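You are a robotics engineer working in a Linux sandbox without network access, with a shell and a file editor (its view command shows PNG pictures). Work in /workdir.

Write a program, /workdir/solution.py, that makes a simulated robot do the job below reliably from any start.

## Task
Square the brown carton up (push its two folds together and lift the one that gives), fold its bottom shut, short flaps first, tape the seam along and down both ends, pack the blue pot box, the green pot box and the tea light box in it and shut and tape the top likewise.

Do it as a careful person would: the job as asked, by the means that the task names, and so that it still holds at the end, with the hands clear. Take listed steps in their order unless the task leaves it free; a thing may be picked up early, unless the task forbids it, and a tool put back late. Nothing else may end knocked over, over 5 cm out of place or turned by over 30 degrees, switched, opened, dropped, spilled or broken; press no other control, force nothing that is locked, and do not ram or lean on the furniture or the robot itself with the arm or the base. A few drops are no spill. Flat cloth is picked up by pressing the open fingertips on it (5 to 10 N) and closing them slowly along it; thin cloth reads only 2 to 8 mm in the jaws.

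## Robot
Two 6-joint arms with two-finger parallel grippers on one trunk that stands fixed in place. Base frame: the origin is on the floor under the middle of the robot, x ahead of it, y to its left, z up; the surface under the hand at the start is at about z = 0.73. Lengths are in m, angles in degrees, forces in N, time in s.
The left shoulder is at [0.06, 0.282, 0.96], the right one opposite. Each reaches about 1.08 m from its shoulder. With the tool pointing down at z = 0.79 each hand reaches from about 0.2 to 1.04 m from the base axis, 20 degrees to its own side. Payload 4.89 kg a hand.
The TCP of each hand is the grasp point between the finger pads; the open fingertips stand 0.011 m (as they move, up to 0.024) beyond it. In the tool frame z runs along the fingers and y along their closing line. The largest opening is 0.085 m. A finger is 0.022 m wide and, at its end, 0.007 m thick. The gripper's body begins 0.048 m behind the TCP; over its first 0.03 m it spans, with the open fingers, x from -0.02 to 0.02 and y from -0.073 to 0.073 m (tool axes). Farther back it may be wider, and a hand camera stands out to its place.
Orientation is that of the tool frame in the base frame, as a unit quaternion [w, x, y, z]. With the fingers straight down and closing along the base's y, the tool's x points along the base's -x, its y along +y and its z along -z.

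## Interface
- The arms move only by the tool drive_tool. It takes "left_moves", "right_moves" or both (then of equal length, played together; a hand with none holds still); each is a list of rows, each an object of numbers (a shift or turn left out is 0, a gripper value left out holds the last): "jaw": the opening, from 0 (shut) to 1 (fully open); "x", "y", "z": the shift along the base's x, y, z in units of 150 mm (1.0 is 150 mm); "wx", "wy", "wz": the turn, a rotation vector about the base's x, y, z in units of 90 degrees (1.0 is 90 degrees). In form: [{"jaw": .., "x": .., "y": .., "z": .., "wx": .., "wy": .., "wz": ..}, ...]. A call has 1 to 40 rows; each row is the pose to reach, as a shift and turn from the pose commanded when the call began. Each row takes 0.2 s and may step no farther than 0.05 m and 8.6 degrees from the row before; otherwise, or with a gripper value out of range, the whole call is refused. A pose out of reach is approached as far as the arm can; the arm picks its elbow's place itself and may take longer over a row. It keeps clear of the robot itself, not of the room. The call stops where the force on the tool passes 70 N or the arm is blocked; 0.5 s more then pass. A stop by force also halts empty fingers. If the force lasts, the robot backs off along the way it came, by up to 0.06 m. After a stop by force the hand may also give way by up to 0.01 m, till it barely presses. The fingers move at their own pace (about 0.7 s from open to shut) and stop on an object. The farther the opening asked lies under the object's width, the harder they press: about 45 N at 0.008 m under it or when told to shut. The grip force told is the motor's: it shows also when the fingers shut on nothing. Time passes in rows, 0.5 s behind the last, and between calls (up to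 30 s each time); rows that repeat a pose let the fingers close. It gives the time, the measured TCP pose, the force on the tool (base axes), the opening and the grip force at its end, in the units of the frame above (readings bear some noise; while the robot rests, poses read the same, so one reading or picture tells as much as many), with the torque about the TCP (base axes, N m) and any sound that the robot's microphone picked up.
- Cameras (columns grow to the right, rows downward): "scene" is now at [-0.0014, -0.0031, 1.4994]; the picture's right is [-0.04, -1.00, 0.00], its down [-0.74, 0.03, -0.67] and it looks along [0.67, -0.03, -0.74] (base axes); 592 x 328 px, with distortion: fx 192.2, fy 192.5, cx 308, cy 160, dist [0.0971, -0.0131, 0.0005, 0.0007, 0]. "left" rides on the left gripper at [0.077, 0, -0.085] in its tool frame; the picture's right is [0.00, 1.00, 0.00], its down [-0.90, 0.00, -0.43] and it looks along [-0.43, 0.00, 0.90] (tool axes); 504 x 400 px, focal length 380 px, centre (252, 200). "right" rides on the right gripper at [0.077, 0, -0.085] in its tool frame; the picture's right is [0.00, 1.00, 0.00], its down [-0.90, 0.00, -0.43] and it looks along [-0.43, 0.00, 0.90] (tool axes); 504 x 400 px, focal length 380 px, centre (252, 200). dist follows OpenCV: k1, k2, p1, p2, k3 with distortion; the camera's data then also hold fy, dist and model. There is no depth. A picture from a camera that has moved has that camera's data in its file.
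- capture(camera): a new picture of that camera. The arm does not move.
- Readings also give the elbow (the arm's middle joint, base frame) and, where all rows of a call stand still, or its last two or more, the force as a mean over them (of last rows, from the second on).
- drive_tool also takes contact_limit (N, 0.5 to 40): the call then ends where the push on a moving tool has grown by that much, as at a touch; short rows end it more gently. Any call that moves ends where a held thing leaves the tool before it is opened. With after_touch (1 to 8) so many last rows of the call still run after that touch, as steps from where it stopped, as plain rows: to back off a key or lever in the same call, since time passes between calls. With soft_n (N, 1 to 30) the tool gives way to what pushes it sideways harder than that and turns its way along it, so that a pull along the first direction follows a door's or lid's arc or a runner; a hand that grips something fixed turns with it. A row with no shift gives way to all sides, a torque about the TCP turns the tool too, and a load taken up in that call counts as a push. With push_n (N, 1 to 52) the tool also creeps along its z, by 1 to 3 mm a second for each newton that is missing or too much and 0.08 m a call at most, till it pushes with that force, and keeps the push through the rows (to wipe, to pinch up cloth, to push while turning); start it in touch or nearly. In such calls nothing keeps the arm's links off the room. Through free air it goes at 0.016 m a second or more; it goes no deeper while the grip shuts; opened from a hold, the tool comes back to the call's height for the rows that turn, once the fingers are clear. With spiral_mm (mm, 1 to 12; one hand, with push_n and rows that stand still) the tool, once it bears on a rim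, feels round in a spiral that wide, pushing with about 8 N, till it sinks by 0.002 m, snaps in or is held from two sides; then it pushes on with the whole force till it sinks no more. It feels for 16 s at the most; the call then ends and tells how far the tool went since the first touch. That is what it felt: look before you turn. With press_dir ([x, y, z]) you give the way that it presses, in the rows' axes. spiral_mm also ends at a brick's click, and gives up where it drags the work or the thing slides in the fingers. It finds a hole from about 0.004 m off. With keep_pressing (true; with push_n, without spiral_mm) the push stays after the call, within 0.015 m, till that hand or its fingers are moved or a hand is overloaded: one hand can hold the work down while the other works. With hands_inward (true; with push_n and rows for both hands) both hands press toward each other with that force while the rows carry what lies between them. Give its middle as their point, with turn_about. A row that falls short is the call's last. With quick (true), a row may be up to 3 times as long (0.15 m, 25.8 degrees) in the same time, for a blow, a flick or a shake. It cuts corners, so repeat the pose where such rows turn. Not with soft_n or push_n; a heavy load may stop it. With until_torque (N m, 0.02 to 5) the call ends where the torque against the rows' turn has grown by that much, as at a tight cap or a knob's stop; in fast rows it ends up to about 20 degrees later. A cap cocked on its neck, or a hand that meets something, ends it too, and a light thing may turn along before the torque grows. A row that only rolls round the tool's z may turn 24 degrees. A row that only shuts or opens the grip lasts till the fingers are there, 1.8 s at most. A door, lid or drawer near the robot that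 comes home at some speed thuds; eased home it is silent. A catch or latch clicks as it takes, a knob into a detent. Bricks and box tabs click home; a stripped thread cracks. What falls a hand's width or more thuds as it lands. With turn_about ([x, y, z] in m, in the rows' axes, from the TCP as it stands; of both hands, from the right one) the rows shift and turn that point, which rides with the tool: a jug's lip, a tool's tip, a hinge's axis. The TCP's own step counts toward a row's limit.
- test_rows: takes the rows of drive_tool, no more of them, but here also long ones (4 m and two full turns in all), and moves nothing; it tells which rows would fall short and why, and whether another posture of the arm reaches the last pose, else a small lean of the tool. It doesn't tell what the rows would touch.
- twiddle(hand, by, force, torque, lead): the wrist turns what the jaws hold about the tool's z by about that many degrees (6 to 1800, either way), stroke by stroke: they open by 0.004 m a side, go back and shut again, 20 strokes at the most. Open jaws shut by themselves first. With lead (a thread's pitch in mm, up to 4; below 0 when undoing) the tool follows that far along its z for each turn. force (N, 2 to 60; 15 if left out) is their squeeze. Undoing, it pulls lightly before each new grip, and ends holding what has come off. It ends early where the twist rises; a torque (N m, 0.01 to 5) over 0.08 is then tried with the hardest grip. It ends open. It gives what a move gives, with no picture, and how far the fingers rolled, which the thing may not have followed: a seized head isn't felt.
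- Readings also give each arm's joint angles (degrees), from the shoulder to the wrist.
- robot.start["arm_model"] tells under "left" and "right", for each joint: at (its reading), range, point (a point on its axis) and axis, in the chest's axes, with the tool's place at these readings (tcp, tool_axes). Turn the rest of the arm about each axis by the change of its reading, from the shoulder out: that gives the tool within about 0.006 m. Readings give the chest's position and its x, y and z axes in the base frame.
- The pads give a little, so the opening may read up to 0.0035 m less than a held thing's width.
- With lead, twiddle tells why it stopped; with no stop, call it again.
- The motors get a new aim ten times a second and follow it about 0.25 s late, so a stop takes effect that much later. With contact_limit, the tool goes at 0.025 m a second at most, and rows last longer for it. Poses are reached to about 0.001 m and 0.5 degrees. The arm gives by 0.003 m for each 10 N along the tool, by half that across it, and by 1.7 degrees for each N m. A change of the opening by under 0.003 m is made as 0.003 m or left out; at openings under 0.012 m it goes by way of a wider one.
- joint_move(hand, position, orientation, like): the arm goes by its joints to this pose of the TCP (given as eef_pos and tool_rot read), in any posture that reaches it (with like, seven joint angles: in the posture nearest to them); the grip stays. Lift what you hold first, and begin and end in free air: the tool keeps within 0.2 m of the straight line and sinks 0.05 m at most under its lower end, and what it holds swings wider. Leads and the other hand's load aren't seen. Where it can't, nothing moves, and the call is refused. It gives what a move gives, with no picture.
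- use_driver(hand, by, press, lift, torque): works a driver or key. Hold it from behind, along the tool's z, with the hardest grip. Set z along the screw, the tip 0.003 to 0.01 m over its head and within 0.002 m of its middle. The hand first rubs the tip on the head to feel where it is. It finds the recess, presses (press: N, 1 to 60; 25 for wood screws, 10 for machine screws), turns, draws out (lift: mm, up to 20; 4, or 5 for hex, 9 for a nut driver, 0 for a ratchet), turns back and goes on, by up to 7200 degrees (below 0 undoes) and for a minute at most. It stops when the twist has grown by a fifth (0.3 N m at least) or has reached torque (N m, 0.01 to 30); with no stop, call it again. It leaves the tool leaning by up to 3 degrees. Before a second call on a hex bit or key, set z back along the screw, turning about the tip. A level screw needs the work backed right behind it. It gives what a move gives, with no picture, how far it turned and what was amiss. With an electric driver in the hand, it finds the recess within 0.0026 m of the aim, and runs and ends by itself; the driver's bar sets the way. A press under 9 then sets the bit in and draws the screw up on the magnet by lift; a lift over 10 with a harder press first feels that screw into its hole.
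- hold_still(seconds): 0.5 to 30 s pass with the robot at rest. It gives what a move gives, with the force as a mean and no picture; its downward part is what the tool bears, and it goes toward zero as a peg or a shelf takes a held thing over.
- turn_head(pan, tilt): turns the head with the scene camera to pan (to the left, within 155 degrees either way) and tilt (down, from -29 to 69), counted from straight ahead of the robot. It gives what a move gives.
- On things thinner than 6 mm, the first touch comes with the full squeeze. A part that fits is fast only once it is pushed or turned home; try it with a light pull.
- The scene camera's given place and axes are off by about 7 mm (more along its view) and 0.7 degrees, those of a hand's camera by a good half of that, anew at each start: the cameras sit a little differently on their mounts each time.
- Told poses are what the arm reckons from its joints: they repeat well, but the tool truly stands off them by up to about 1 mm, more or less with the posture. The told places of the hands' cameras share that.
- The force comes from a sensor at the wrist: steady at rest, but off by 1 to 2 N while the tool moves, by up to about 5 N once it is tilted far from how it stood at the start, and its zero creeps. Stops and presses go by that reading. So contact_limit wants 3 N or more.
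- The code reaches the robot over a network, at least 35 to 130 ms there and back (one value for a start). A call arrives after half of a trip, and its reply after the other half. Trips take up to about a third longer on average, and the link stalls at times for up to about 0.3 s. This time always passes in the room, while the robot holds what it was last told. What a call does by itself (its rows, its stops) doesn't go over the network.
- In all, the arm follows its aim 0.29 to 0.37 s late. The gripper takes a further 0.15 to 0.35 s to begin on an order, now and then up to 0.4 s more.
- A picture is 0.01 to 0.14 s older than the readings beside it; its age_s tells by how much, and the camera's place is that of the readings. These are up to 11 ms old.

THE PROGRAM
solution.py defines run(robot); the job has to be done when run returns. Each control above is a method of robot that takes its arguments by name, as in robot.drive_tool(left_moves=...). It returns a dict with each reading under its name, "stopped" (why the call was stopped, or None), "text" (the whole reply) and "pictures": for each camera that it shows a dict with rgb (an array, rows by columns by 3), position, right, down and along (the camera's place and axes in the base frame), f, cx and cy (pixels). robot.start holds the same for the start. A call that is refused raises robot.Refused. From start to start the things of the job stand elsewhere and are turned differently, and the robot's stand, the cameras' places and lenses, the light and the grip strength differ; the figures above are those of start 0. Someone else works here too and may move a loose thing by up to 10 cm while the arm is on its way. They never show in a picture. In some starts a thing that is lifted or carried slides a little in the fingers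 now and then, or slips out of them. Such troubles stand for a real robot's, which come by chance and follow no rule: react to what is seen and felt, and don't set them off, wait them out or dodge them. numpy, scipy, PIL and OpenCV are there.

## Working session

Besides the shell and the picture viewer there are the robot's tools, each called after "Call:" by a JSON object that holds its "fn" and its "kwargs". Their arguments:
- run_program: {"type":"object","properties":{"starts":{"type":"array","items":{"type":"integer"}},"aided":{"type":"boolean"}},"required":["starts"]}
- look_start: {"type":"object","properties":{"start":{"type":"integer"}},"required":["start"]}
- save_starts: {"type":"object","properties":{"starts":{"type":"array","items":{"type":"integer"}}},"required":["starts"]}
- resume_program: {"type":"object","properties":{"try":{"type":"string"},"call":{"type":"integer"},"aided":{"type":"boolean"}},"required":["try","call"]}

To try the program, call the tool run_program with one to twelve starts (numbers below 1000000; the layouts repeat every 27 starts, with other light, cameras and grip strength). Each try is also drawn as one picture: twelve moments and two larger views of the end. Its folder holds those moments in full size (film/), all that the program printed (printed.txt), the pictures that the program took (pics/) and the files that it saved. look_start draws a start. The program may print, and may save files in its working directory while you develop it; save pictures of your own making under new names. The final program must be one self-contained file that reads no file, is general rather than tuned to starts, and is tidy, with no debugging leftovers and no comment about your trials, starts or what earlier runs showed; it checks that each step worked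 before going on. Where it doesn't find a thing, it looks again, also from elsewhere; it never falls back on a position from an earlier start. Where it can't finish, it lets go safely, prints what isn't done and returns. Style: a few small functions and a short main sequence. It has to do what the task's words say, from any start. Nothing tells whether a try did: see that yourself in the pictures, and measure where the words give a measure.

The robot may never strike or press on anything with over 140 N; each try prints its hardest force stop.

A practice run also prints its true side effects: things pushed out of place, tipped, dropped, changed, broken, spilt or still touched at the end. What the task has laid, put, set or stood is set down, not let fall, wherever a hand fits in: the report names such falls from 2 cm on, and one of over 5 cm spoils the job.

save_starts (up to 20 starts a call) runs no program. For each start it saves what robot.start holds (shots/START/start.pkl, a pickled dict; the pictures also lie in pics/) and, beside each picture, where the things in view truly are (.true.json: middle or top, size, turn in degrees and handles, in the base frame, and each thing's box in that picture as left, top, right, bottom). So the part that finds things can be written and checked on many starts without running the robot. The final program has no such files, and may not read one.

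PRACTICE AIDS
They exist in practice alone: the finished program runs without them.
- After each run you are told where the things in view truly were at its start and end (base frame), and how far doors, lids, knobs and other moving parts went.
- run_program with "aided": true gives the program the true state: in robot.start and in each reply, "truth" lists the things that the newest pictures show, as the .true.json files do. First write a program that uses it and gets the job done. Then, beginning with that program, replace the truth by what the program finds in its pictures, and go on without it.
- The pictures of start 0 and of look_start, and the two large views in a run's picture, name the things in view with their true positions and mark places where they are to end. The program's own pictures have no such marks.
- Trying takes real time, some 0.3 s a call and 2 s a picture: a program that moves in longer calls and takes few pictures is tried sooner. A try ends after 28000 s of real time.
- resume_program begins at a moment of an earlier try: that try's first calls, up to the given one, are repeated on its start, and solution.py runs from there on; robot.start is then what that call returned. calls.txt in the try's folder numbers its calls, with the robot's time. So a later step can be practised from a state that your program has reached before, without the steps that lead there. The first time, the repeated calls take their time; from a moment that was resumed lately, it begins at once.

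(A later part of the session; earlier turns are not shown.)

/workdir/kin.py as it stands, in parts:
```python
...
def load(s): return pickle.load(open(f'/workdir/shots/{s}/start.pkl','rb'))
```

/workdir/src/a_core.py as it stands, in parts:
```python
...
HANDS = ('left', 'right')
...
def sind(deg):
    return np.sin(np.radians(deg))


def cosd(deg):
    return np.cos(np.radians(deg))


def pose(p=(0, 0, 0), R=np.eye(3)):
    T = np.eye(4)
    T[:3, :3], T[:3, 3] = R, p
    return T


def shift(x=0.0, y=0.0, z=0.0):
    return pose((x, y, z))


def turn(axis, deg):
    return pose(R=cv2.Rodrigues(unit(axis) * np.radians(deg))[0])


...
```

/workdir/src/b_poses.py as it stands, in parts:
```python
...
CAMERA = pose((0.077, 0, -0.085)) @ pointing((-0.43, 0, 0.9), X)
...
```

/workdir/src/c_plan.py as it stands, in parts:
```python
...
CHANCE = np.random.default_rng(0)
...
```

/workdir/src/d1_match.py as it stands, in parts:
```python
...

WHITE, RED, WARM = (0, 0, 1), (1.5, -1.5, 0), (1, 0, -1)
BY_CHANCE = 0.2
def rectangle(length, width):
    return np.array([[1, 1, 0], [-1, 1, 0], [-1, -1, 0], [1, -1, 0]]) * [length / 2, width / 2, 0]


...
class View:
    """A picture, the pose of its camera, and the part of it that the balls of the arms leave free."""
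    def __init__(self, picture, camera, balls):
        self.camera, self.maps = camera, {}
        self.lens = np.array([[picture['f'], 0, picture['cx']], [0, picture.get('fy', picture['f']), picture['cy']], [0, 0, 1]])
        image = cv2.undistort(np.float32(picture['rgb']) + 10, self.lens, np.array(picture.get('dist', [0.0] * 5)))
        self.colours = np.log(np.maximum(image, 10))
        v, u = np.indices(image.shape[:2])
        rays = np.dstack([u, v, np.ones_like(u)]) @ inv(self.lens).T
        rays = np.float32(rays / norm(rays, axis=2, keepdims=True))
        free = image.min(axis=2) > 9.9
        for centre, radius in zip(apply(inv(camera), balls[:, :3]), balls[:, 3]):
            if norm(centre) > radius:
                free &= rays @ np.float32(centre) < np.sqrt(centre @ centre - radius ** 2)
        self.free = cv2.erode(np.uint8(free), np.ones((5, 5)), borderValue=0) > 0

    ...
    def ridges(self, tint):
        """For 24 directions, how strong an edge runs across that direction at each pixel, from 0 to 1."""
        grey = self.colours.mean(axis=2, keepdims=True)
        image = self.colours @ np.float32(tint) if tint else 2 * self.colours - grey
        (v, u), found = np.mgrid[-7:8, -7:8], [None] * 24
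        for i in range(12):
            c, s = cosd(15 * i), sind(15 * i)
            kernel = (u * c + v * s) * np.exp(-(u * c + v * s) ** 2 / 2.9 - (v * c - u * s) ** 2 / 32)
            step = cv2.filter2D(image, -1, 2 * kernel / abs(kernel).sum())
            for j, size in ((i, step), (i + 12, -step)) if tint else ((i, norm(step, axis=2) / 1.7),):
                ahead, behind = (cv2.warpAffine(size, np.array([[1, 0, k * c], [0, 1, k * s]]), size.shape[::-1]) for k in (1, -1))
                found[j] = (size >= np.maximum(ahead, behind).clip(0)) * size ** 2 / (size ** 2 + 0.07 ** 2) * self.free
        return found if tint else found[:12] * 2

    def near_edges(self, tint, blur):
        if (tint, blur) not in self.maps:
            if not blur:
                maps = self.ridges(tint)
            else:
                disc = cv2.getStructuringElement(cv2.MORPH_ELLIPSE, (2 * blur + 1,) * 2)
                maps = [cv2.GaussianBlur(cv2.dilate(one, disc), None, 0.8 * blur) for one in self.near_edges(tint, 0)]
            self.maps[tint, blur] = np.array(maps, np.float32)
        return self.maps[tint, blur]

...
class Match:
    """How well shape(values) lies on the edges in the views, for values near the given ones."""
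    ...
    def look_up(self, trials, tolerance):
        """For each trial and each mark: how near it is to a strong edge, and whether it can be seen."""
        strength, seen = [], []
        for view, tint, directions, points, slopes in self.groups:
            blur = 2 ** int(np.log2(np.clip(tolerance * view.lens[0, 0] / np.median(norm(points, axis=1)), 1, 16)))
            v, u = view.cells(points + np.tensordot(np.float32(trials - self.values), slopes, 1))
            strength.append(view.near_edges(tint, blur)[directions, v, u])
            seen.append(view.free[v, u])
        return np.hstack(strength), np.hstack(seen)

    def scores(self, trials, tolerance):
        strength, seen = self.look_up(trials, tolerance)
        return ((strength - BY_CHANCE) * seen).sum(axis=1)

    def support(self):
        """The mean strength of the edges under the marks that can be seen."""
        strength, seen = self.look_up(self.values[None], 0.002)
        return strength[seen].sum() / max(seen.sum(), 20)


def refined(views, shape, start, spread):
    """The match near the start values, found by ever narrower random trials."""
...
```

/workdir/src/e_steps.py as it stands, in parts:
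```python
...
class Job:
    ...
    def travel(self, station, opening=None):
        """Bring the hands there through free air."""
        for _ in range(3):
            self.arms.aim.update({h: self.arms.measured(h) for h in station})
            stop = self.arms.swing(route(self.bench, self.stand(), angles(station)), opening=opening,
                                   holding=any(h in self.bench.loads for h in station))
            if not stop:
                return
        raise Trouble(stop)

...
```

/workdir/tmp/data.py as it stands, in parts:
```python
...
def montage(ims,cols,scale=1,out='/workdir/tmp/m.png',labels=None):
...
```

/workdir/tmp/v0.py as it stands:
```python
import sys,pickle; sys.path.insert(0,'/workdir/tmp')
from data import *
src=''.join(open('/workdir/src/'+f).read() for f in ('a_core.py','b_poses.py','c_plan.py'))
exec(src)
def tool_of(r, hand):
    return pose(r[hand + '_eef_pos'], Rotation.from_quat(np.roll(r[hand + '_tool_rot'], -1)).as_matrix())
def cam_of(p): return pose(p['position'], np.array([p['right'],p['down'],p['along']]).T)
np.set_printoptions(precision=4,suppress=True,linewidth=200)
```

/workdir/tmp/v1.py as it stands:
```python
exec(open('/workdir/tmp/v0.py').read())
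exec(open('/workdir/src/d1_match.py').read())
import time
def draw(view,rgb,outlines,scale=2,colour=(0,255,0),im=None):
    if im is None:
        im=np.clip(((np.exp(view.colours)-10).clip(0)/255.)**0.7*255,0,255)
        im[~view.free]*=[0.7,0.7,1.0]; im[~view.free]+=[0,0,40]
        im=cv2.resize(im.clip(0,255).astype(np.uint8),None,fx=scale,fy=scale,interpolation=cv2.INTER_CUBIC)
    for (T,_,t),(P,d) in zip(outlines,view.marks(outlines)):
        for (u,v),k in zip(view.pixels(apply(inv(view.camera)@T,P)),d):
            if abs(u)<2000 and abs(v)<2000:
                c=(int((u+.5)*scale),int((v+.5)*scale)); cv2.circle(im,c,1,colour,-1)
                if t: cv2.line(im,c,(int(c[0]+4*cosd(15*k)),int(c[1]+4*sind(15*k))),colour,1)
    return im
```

View /workdir/tmp/m.png

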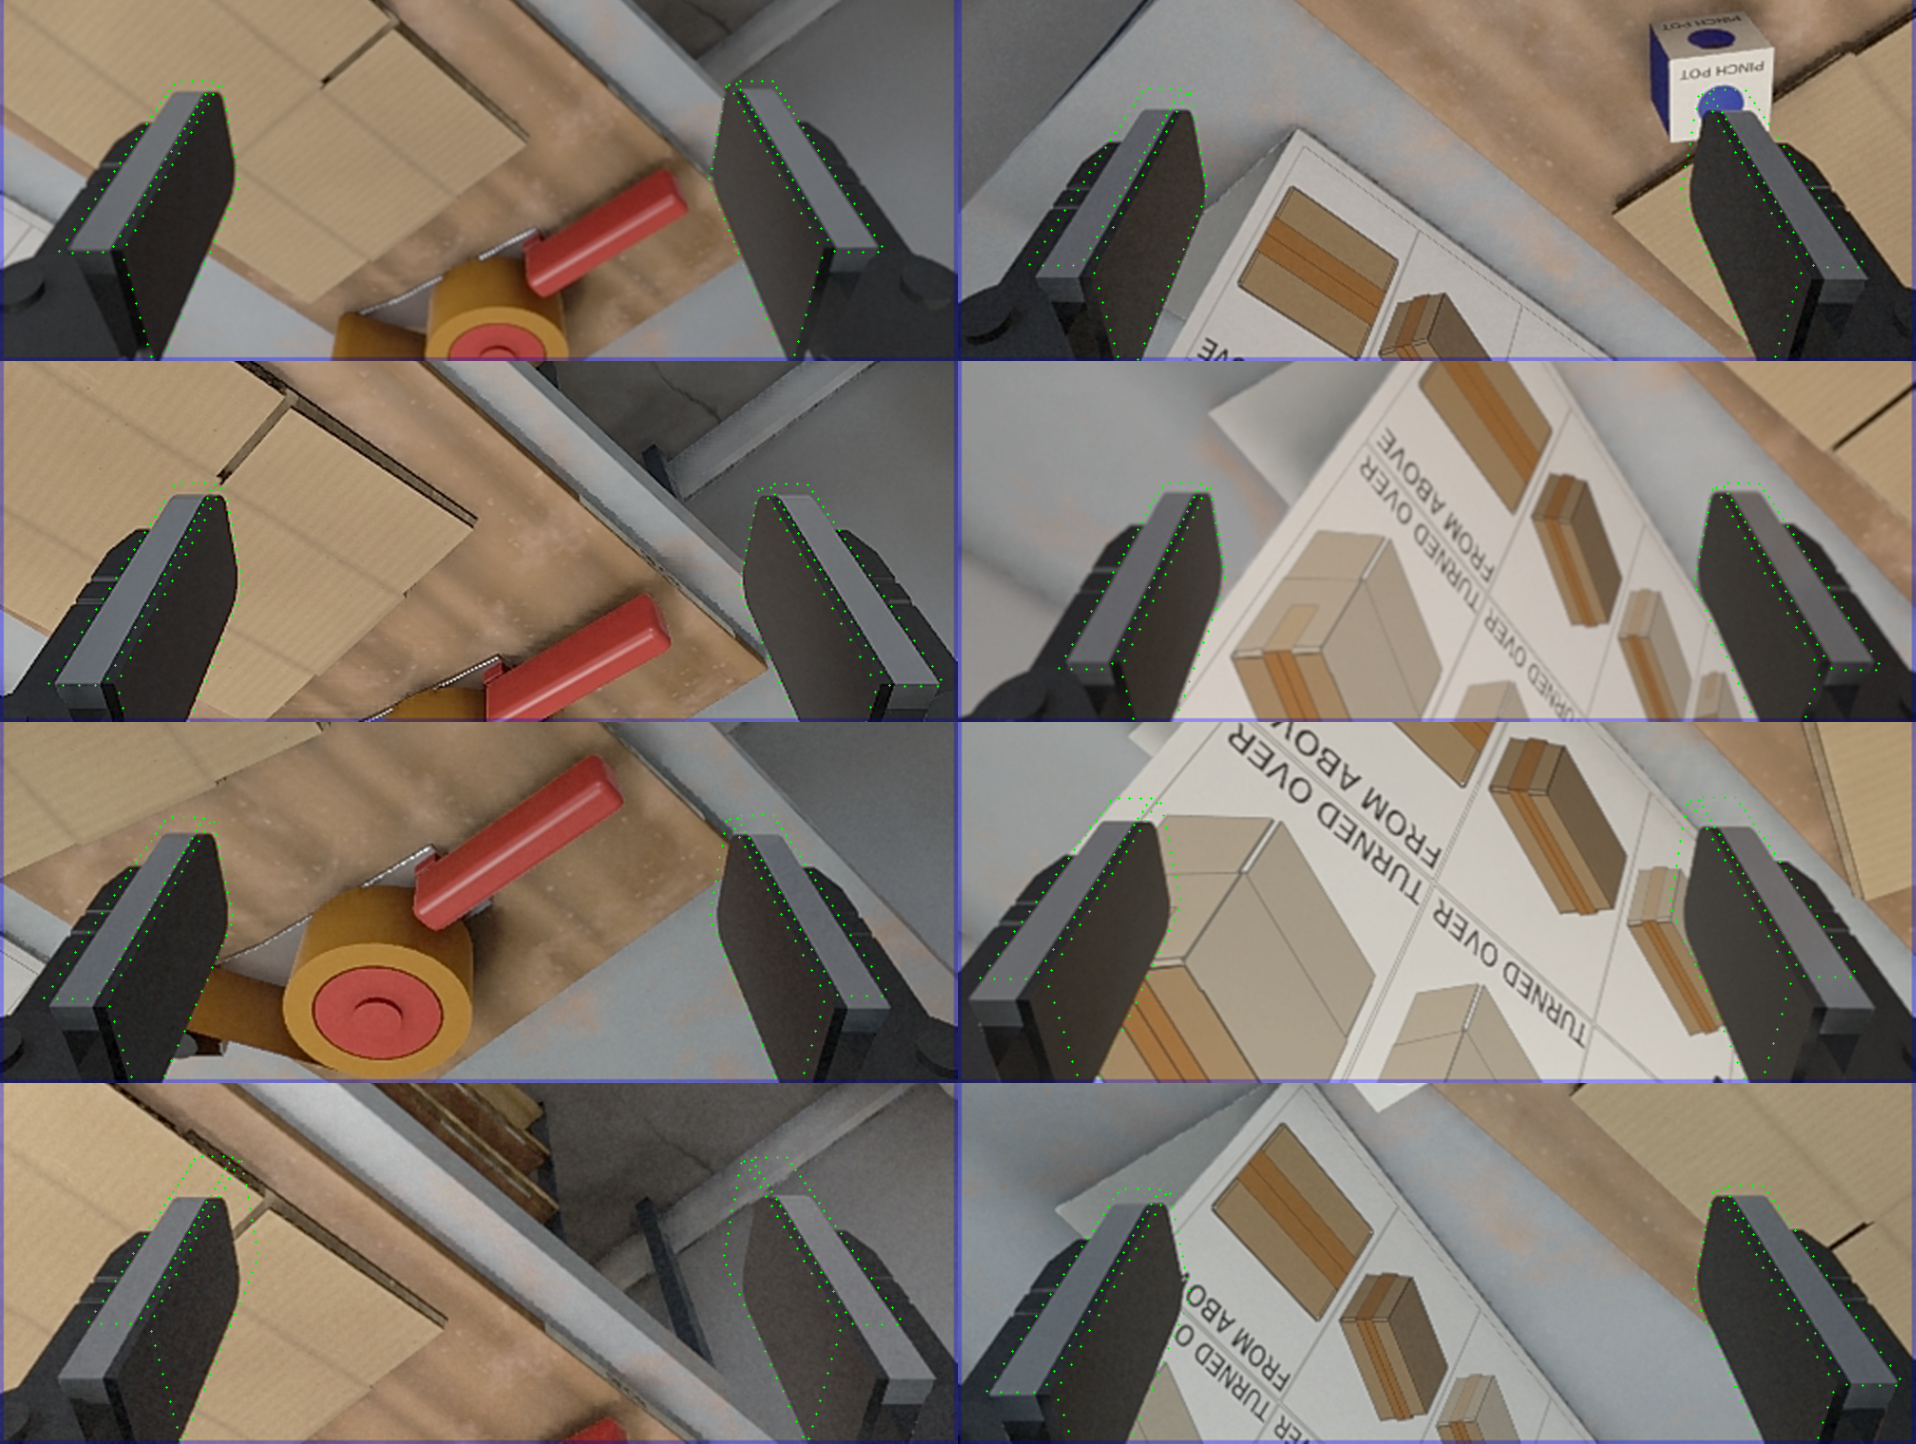

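```bash
cd /workdir; python3 - <<'E'
s=open('src/d1_match.py').read()
s=s.replace("np.float32(picture['rgb']) + 10","np.float32(picture['rgb']) + 20").replace("np.maximum(image, 10)","np.maximum(image, 20)").replace("> 9.9","> 19.9")
s=s.replace("""                found[j] = (size >= np.maximum(ahead, behind).clip(0)) * size ** 2 / (size ** 2 + 0.07 ** 2) * self.free
""","""                faint = 0.05 + 3 * np.median(abs(size[::4, ::4]))
                found[j] = (size >= np.maximum(ahead, behind).clip(0)) * size ** 2 / (size ** 2 + faint ** 2) * self.free
""")
s=s.replace("WHITE, RED, WARM = (0, 0, 1), (1.5, -1.5, 0), (1, 0, -1)","WHITE, DARK, RED, WARM = (0, 0.3, 0.7), (-0.3, -0.4, -0.3), (1, -1, 0), (1, 0, -1)")
open('src/d1_match.py','w').write(s)
s=open('tmp/v1.py').read().replace("-10)","-20)"); open('tmp/v1.py','w').write(s)
E
cat > tmp/calfit.py <<'E'
exec(open('/workdir/tmp/v1.py').read())
PIC=CAMERA@turn(Z,90)
def pads(v,g):
    T=pose(PIC[:3,:3]@v[:3])
    tip,base,y0,y1,y2,r,w,cut=g
    out=[]
    for s in (-1,1):
        out.append((T@shift(w,s*(y1+y2)/2,(tip-cut+base)/2)@turn(Y,90),rectangle(tip-cut-base,y2-y1),WHITE))
        prof=[(w,base),(-w,base)]+[(k*(w-r+r*cosd(a)),tip-r+r*sind(a)) for k in (-1,1) for a in (0,30,60,90)]
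        out.append((T,np.array([(x,s*y,z) for x,z in prof for y in (y0,y1)]),DARK))
    return out
g=np.array([0.0105,-0.027,0.0425,0.0438,0.0497,0.003,0.011,0.002])
V=[];names=[]
for i in range(0,27):
    st=pickle.load(open('shots/%d/start.pkl'%i,'rb'))
    for h in HANDS:
        p=dict(st['pictures'][h]); p['rgb']=p['rgb'][200:]; p['cy']-=200
        V.append(View(p,PIC,np.zeros((0,4))));names.append((i,h))
R=np.zeros((len(V),3))
for it in range(4):
    M=[]
    for k,v in enumerate(V):
        ms=[refined([v],lambda x:pads(x,g),R[k],np.array([.003,.003,.005])/(1 if it==0 else 3)) for _ in range(2 if it==0 else 1)]
        M.append(max(ms,key=lambda m:m.support()))
        for key in list(v.maps):
            if key[1]>2: del v.maps[key]
    R=np.array([m.values for m in M]); print(it,R.mean(0)*1000,R.std(0)*1000,np.sort([m.support() for m in M]).round(2)[[0,1,2,5,10,27,-1]])
    Ms=[Match([v],lambda x:pads(r,x),g) for v,r in zip(V,R)]
    mean,sd=g.copy(),np.full(len(g),0.0006); sd[6]=1e-6; sd[2]=1e-6
    for _ in range(8):
        tr=mean+sd*CHANCE.normal(size=(300,len(g))); sc=sum(m.scores(tr,0.0005 if _>3 else 0.0008) for m in Ms)
        e=tr[np.argsort(-sc)[:30]]; mean,sd=e.mean(0),e.std(0)*1.2
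    g=mean; print(g*1000)
print(np.c_[R*1000,[m.support() for m in M]].round(2).T)
order=np.argsort([m.support() for m in M])
montage([draw(V[k],0,pads(R[k],g))[20:] for k in list(order[:4])+list(order[-2:])],2,0.95)
E
time python3 tmp/calfit.py
```

```text
bash:  9021 Killed                     python3 tmp/calfit.py

real	3m4.583s
user	0m48.779s
sys	0m32.236s
```

View /workdir/tmp/m.png

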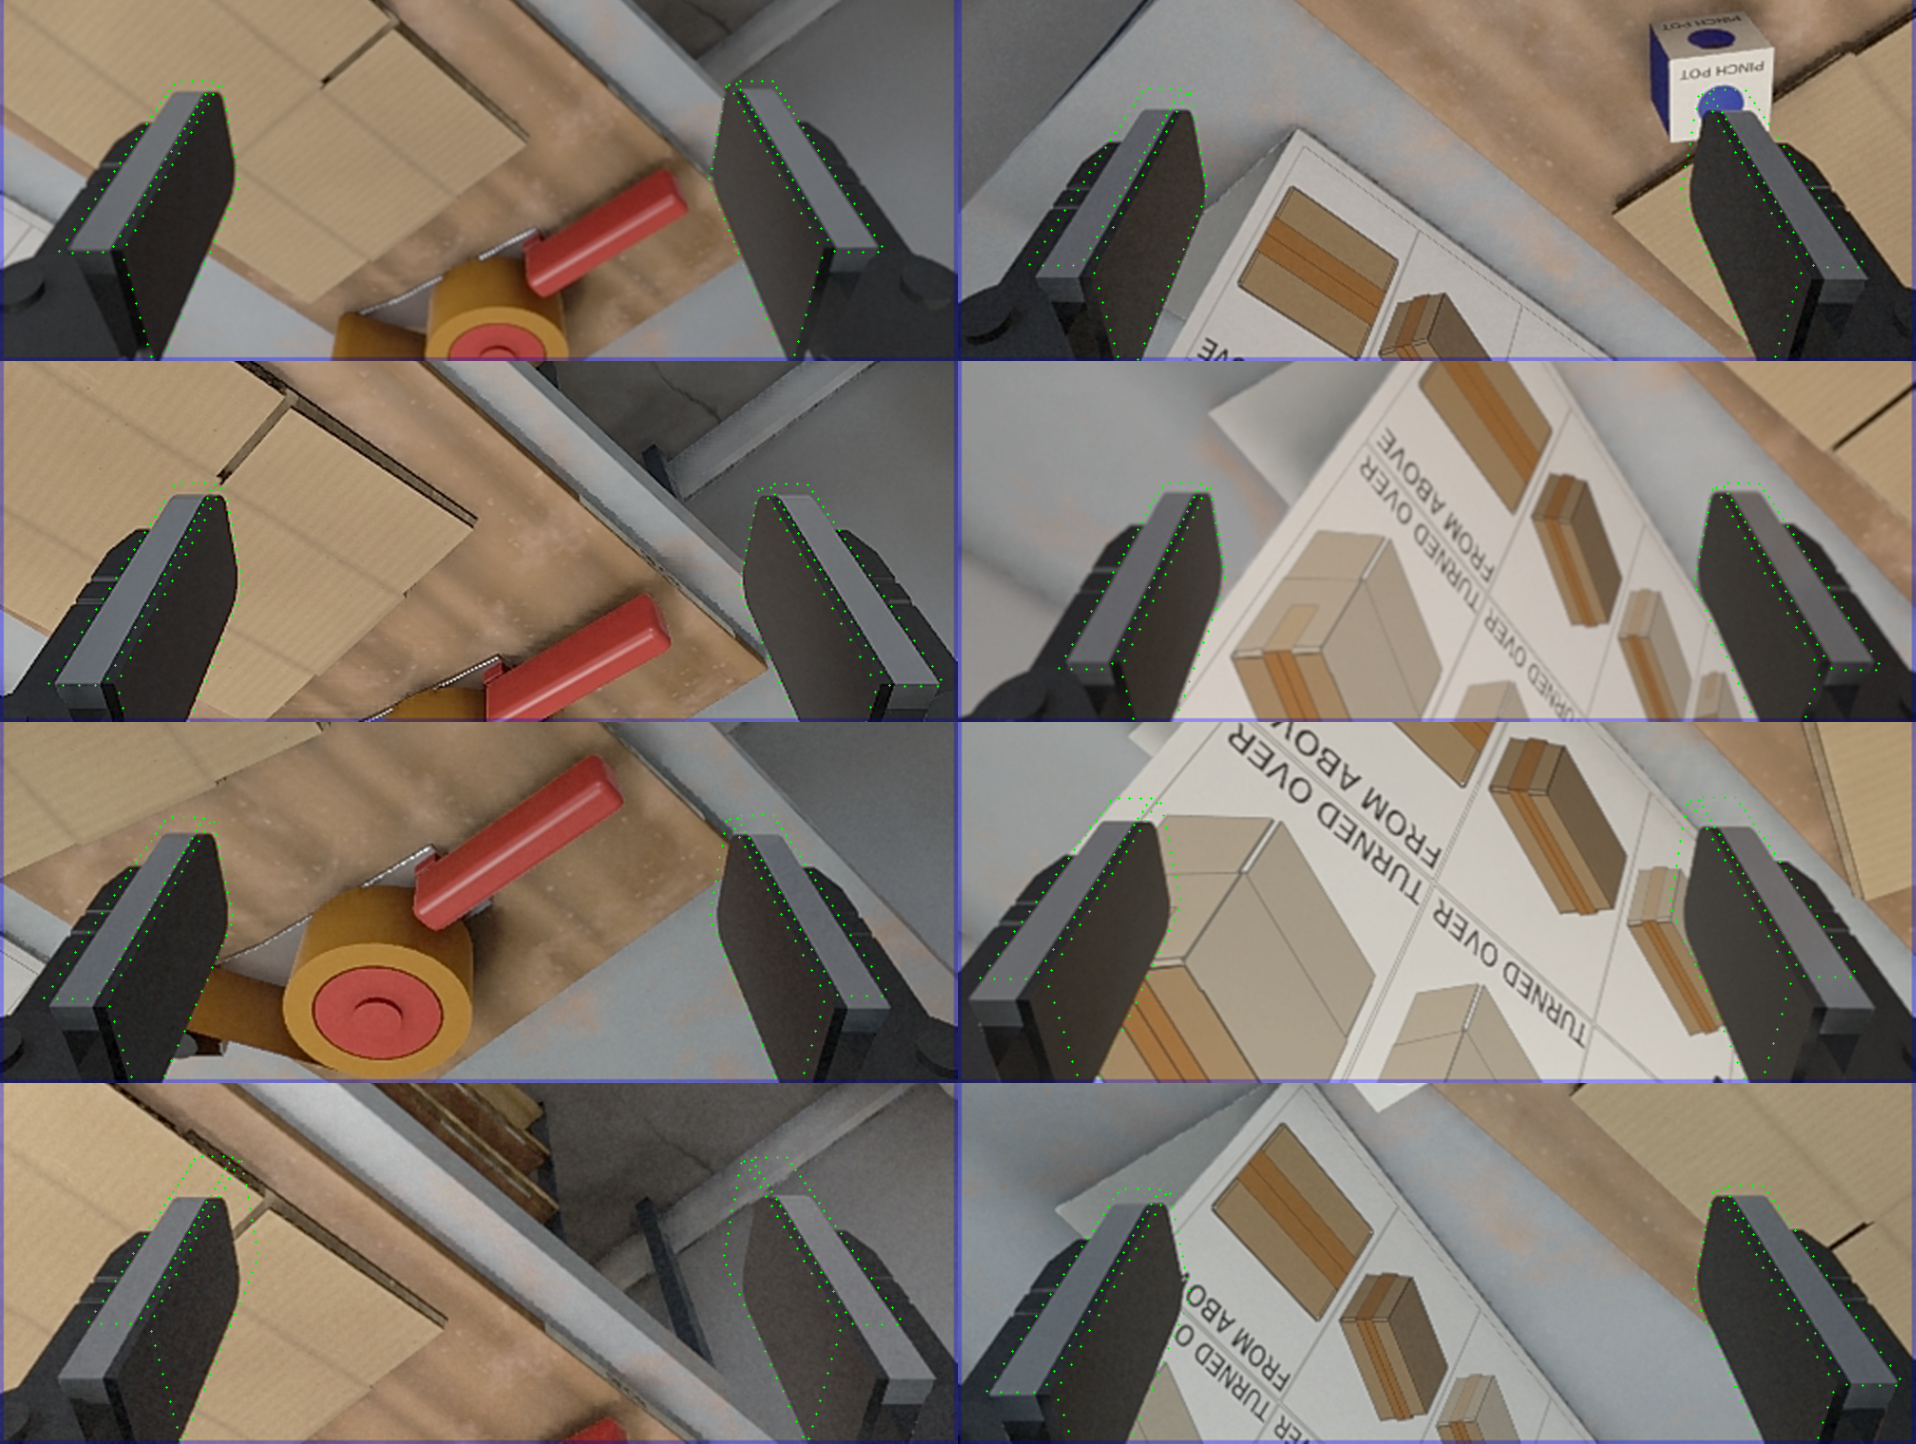

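```bash
cd /workdir; free -m; cat /sys/fs/cgroup/memory.max 2>/dev/null; python3 - <<'E'
s=open('src/d1_match.py').read()
s=s.replace("from 0 to 1.","from 0 to 255.")
s=s.replace("found[j] = (size >= np.maximum(ahead, behind).clip(0)) * size ** 2 / (size ** 2 + faint ** 2) * self.free",
"found[j] = np.uint8(255 * size ** 2 / (size ** 2 + faint ** 2)) * (self.free & (size >= np.maximum(ahead, behind).clip(0)))")
s=s.replace("np.array(maps, np.float32)","np.array(maps)").replace("return np.hstack(strength), np.hstack(seen)","return np.hstack(strength) / np.float32(255), np.hstack(seen)")
open('src/d1_match.py','w').write(s)
s=open('tmp/calfit.py').read()
a=s.index("    Ms=[Match"); b=s.index("print(np.c_")
s=s[:a]+"""    def tot(g): return np.mean([Match([v],lambda x:pads(r,g),np.zeros(1)).scores(np.zeros((1,1)),0.0005)[0] for v,r in zip(V,R)])
    cur=tot(g)
    for st_ in (0.0008,0.0003):
        for j in (0,1,3,4,5,7):
            for sg in (1,-1):
                while True:
                    g2=g.copy(); g2[j]+=sg*st_; t=tot(g2)
                    if t>cur: g,cur=g2,t
                    else: break
    print(g*1000,cur)
"""+s[b:]
s=s.replace("range(4):\n    M=[]","range(3):\n    M=[]")
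open('tmp/calfit.py','w').write(s)
E
time python3 tmp/calfit.py
```

```text
               total        used        free      shared  buff/cache   available
Mem:            3984         242        3830          13          71        3742
Swap:              0           0           0
0 [-0.072  -0.0622 -0.0945] [2.2501 2.2804 4.9761] [0.74 0.75 0.75 0.75 0.75 0.77 0.82]
[ 10.5 -27.   42.5  44.1  49.2   5.1  11.    2.8] 92.21031
1 [-0.0926 -0.3748  0.4475] [2.248  2.3057 4.9725] [0.72 0.74 0.74 0.75 0.75 0.77 0.82]
[  9.7 -27.   42.5  44.1  49.2   5.1  11.    6.3] 92.5838
2 [-0.0899 -0.5215  0.6989] [2.2453 2.2961 4.9743] [0.73 0.75 0.75 0.76 0.76 0.79 0.82]
[  9.7 -27.   42.5  44.1  49.2   5.1  11.    6.3] 92.03929
[[ -0.84   1.54  -3.53  -2.77  -2.33  -3.98   1.89   3.99   0.9    1.2    0.    -1.    -1.18  -0.91  -1.16  -1.96  -3.16   3.67   0.63  -0.5    0.21  -1.1   -1.61  -3.62   1.9    0.86   3.47   3.89
    1.03   1.88  -2.76   3.28  -3.39  -3.58  -0.08   0.33   0.56   3.    -1.78   2.11  -0.99  -2.78   1.89   1.73   1.35   2.47  -1.11  -2.81   1.3    4.1   -0.99  -2.03   0.21  -2.29]
 [ -2.38  -0.47  -0.83  -0.51  -2.76   3.7    2.96   4.38  -4.24   2.45  -0.51  -0.5   -1.49  -1.18   0.47  -2.38  -0.92  -5.59   0.97  -0.77  -1.63  -2.75  -0.11  -2.32   0.38  -0.19  -1.47  -4.32
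   -0.05  -0.95  -1.43  -1.78   3.85  -1.93  -2.75   3.62  -0.32   2.88  -1.41  -0.88  -2.11  -3.95  -0.77  -4.19  -1.43   5.06   1.15  -0.19   1.34   1.17  -0.55  -2.95   1.59   0.84]
 [  6.97   6.1    5.31   6.03  -2.08   6.28   0.15   7.16   3.35  -0.79  10.28   6.05   4.12  -2.02   3.8   -1.79   5.71   3.36  -1.3    5.52   3.89  -5.98  -3.25  -5.83   0.25  -1.72  -8.38  -4.46
   -7.64   6.31   0.25  -0.57  -2.33  -0.88 -10.11   1.92   1.08   5.41   0.06  10.01  -1.1    6.68  -1.94  -5.24   4.36  -3.6   -2.89   6.84  -2.78  -1.31  -6.6   -7.02   6.01  -3.93]
 [  0.81   0.73   0.77   0.78   0.79   0.78   0.81   0.77   0.8    0.8    0.75   0.75   0.78   0.77   0.8    0.77   0.81   0.75   0.8    0.77   0.8    0.78   0.81   0.76   0.8    0.76   0.76   0.78
    0.79   0.8    0.82   0.78   0.78   0.76   0.8    0.79   0.8    0.8    0.79   0.76   0.82   0.78   0.8    0.76   0.81   0.75   0.81   0.77   0.81   0.79   0.77   0.78   0.82   0.79]]
real	2m23.185s
user	1m59.558s
sys	0m15.597s
```

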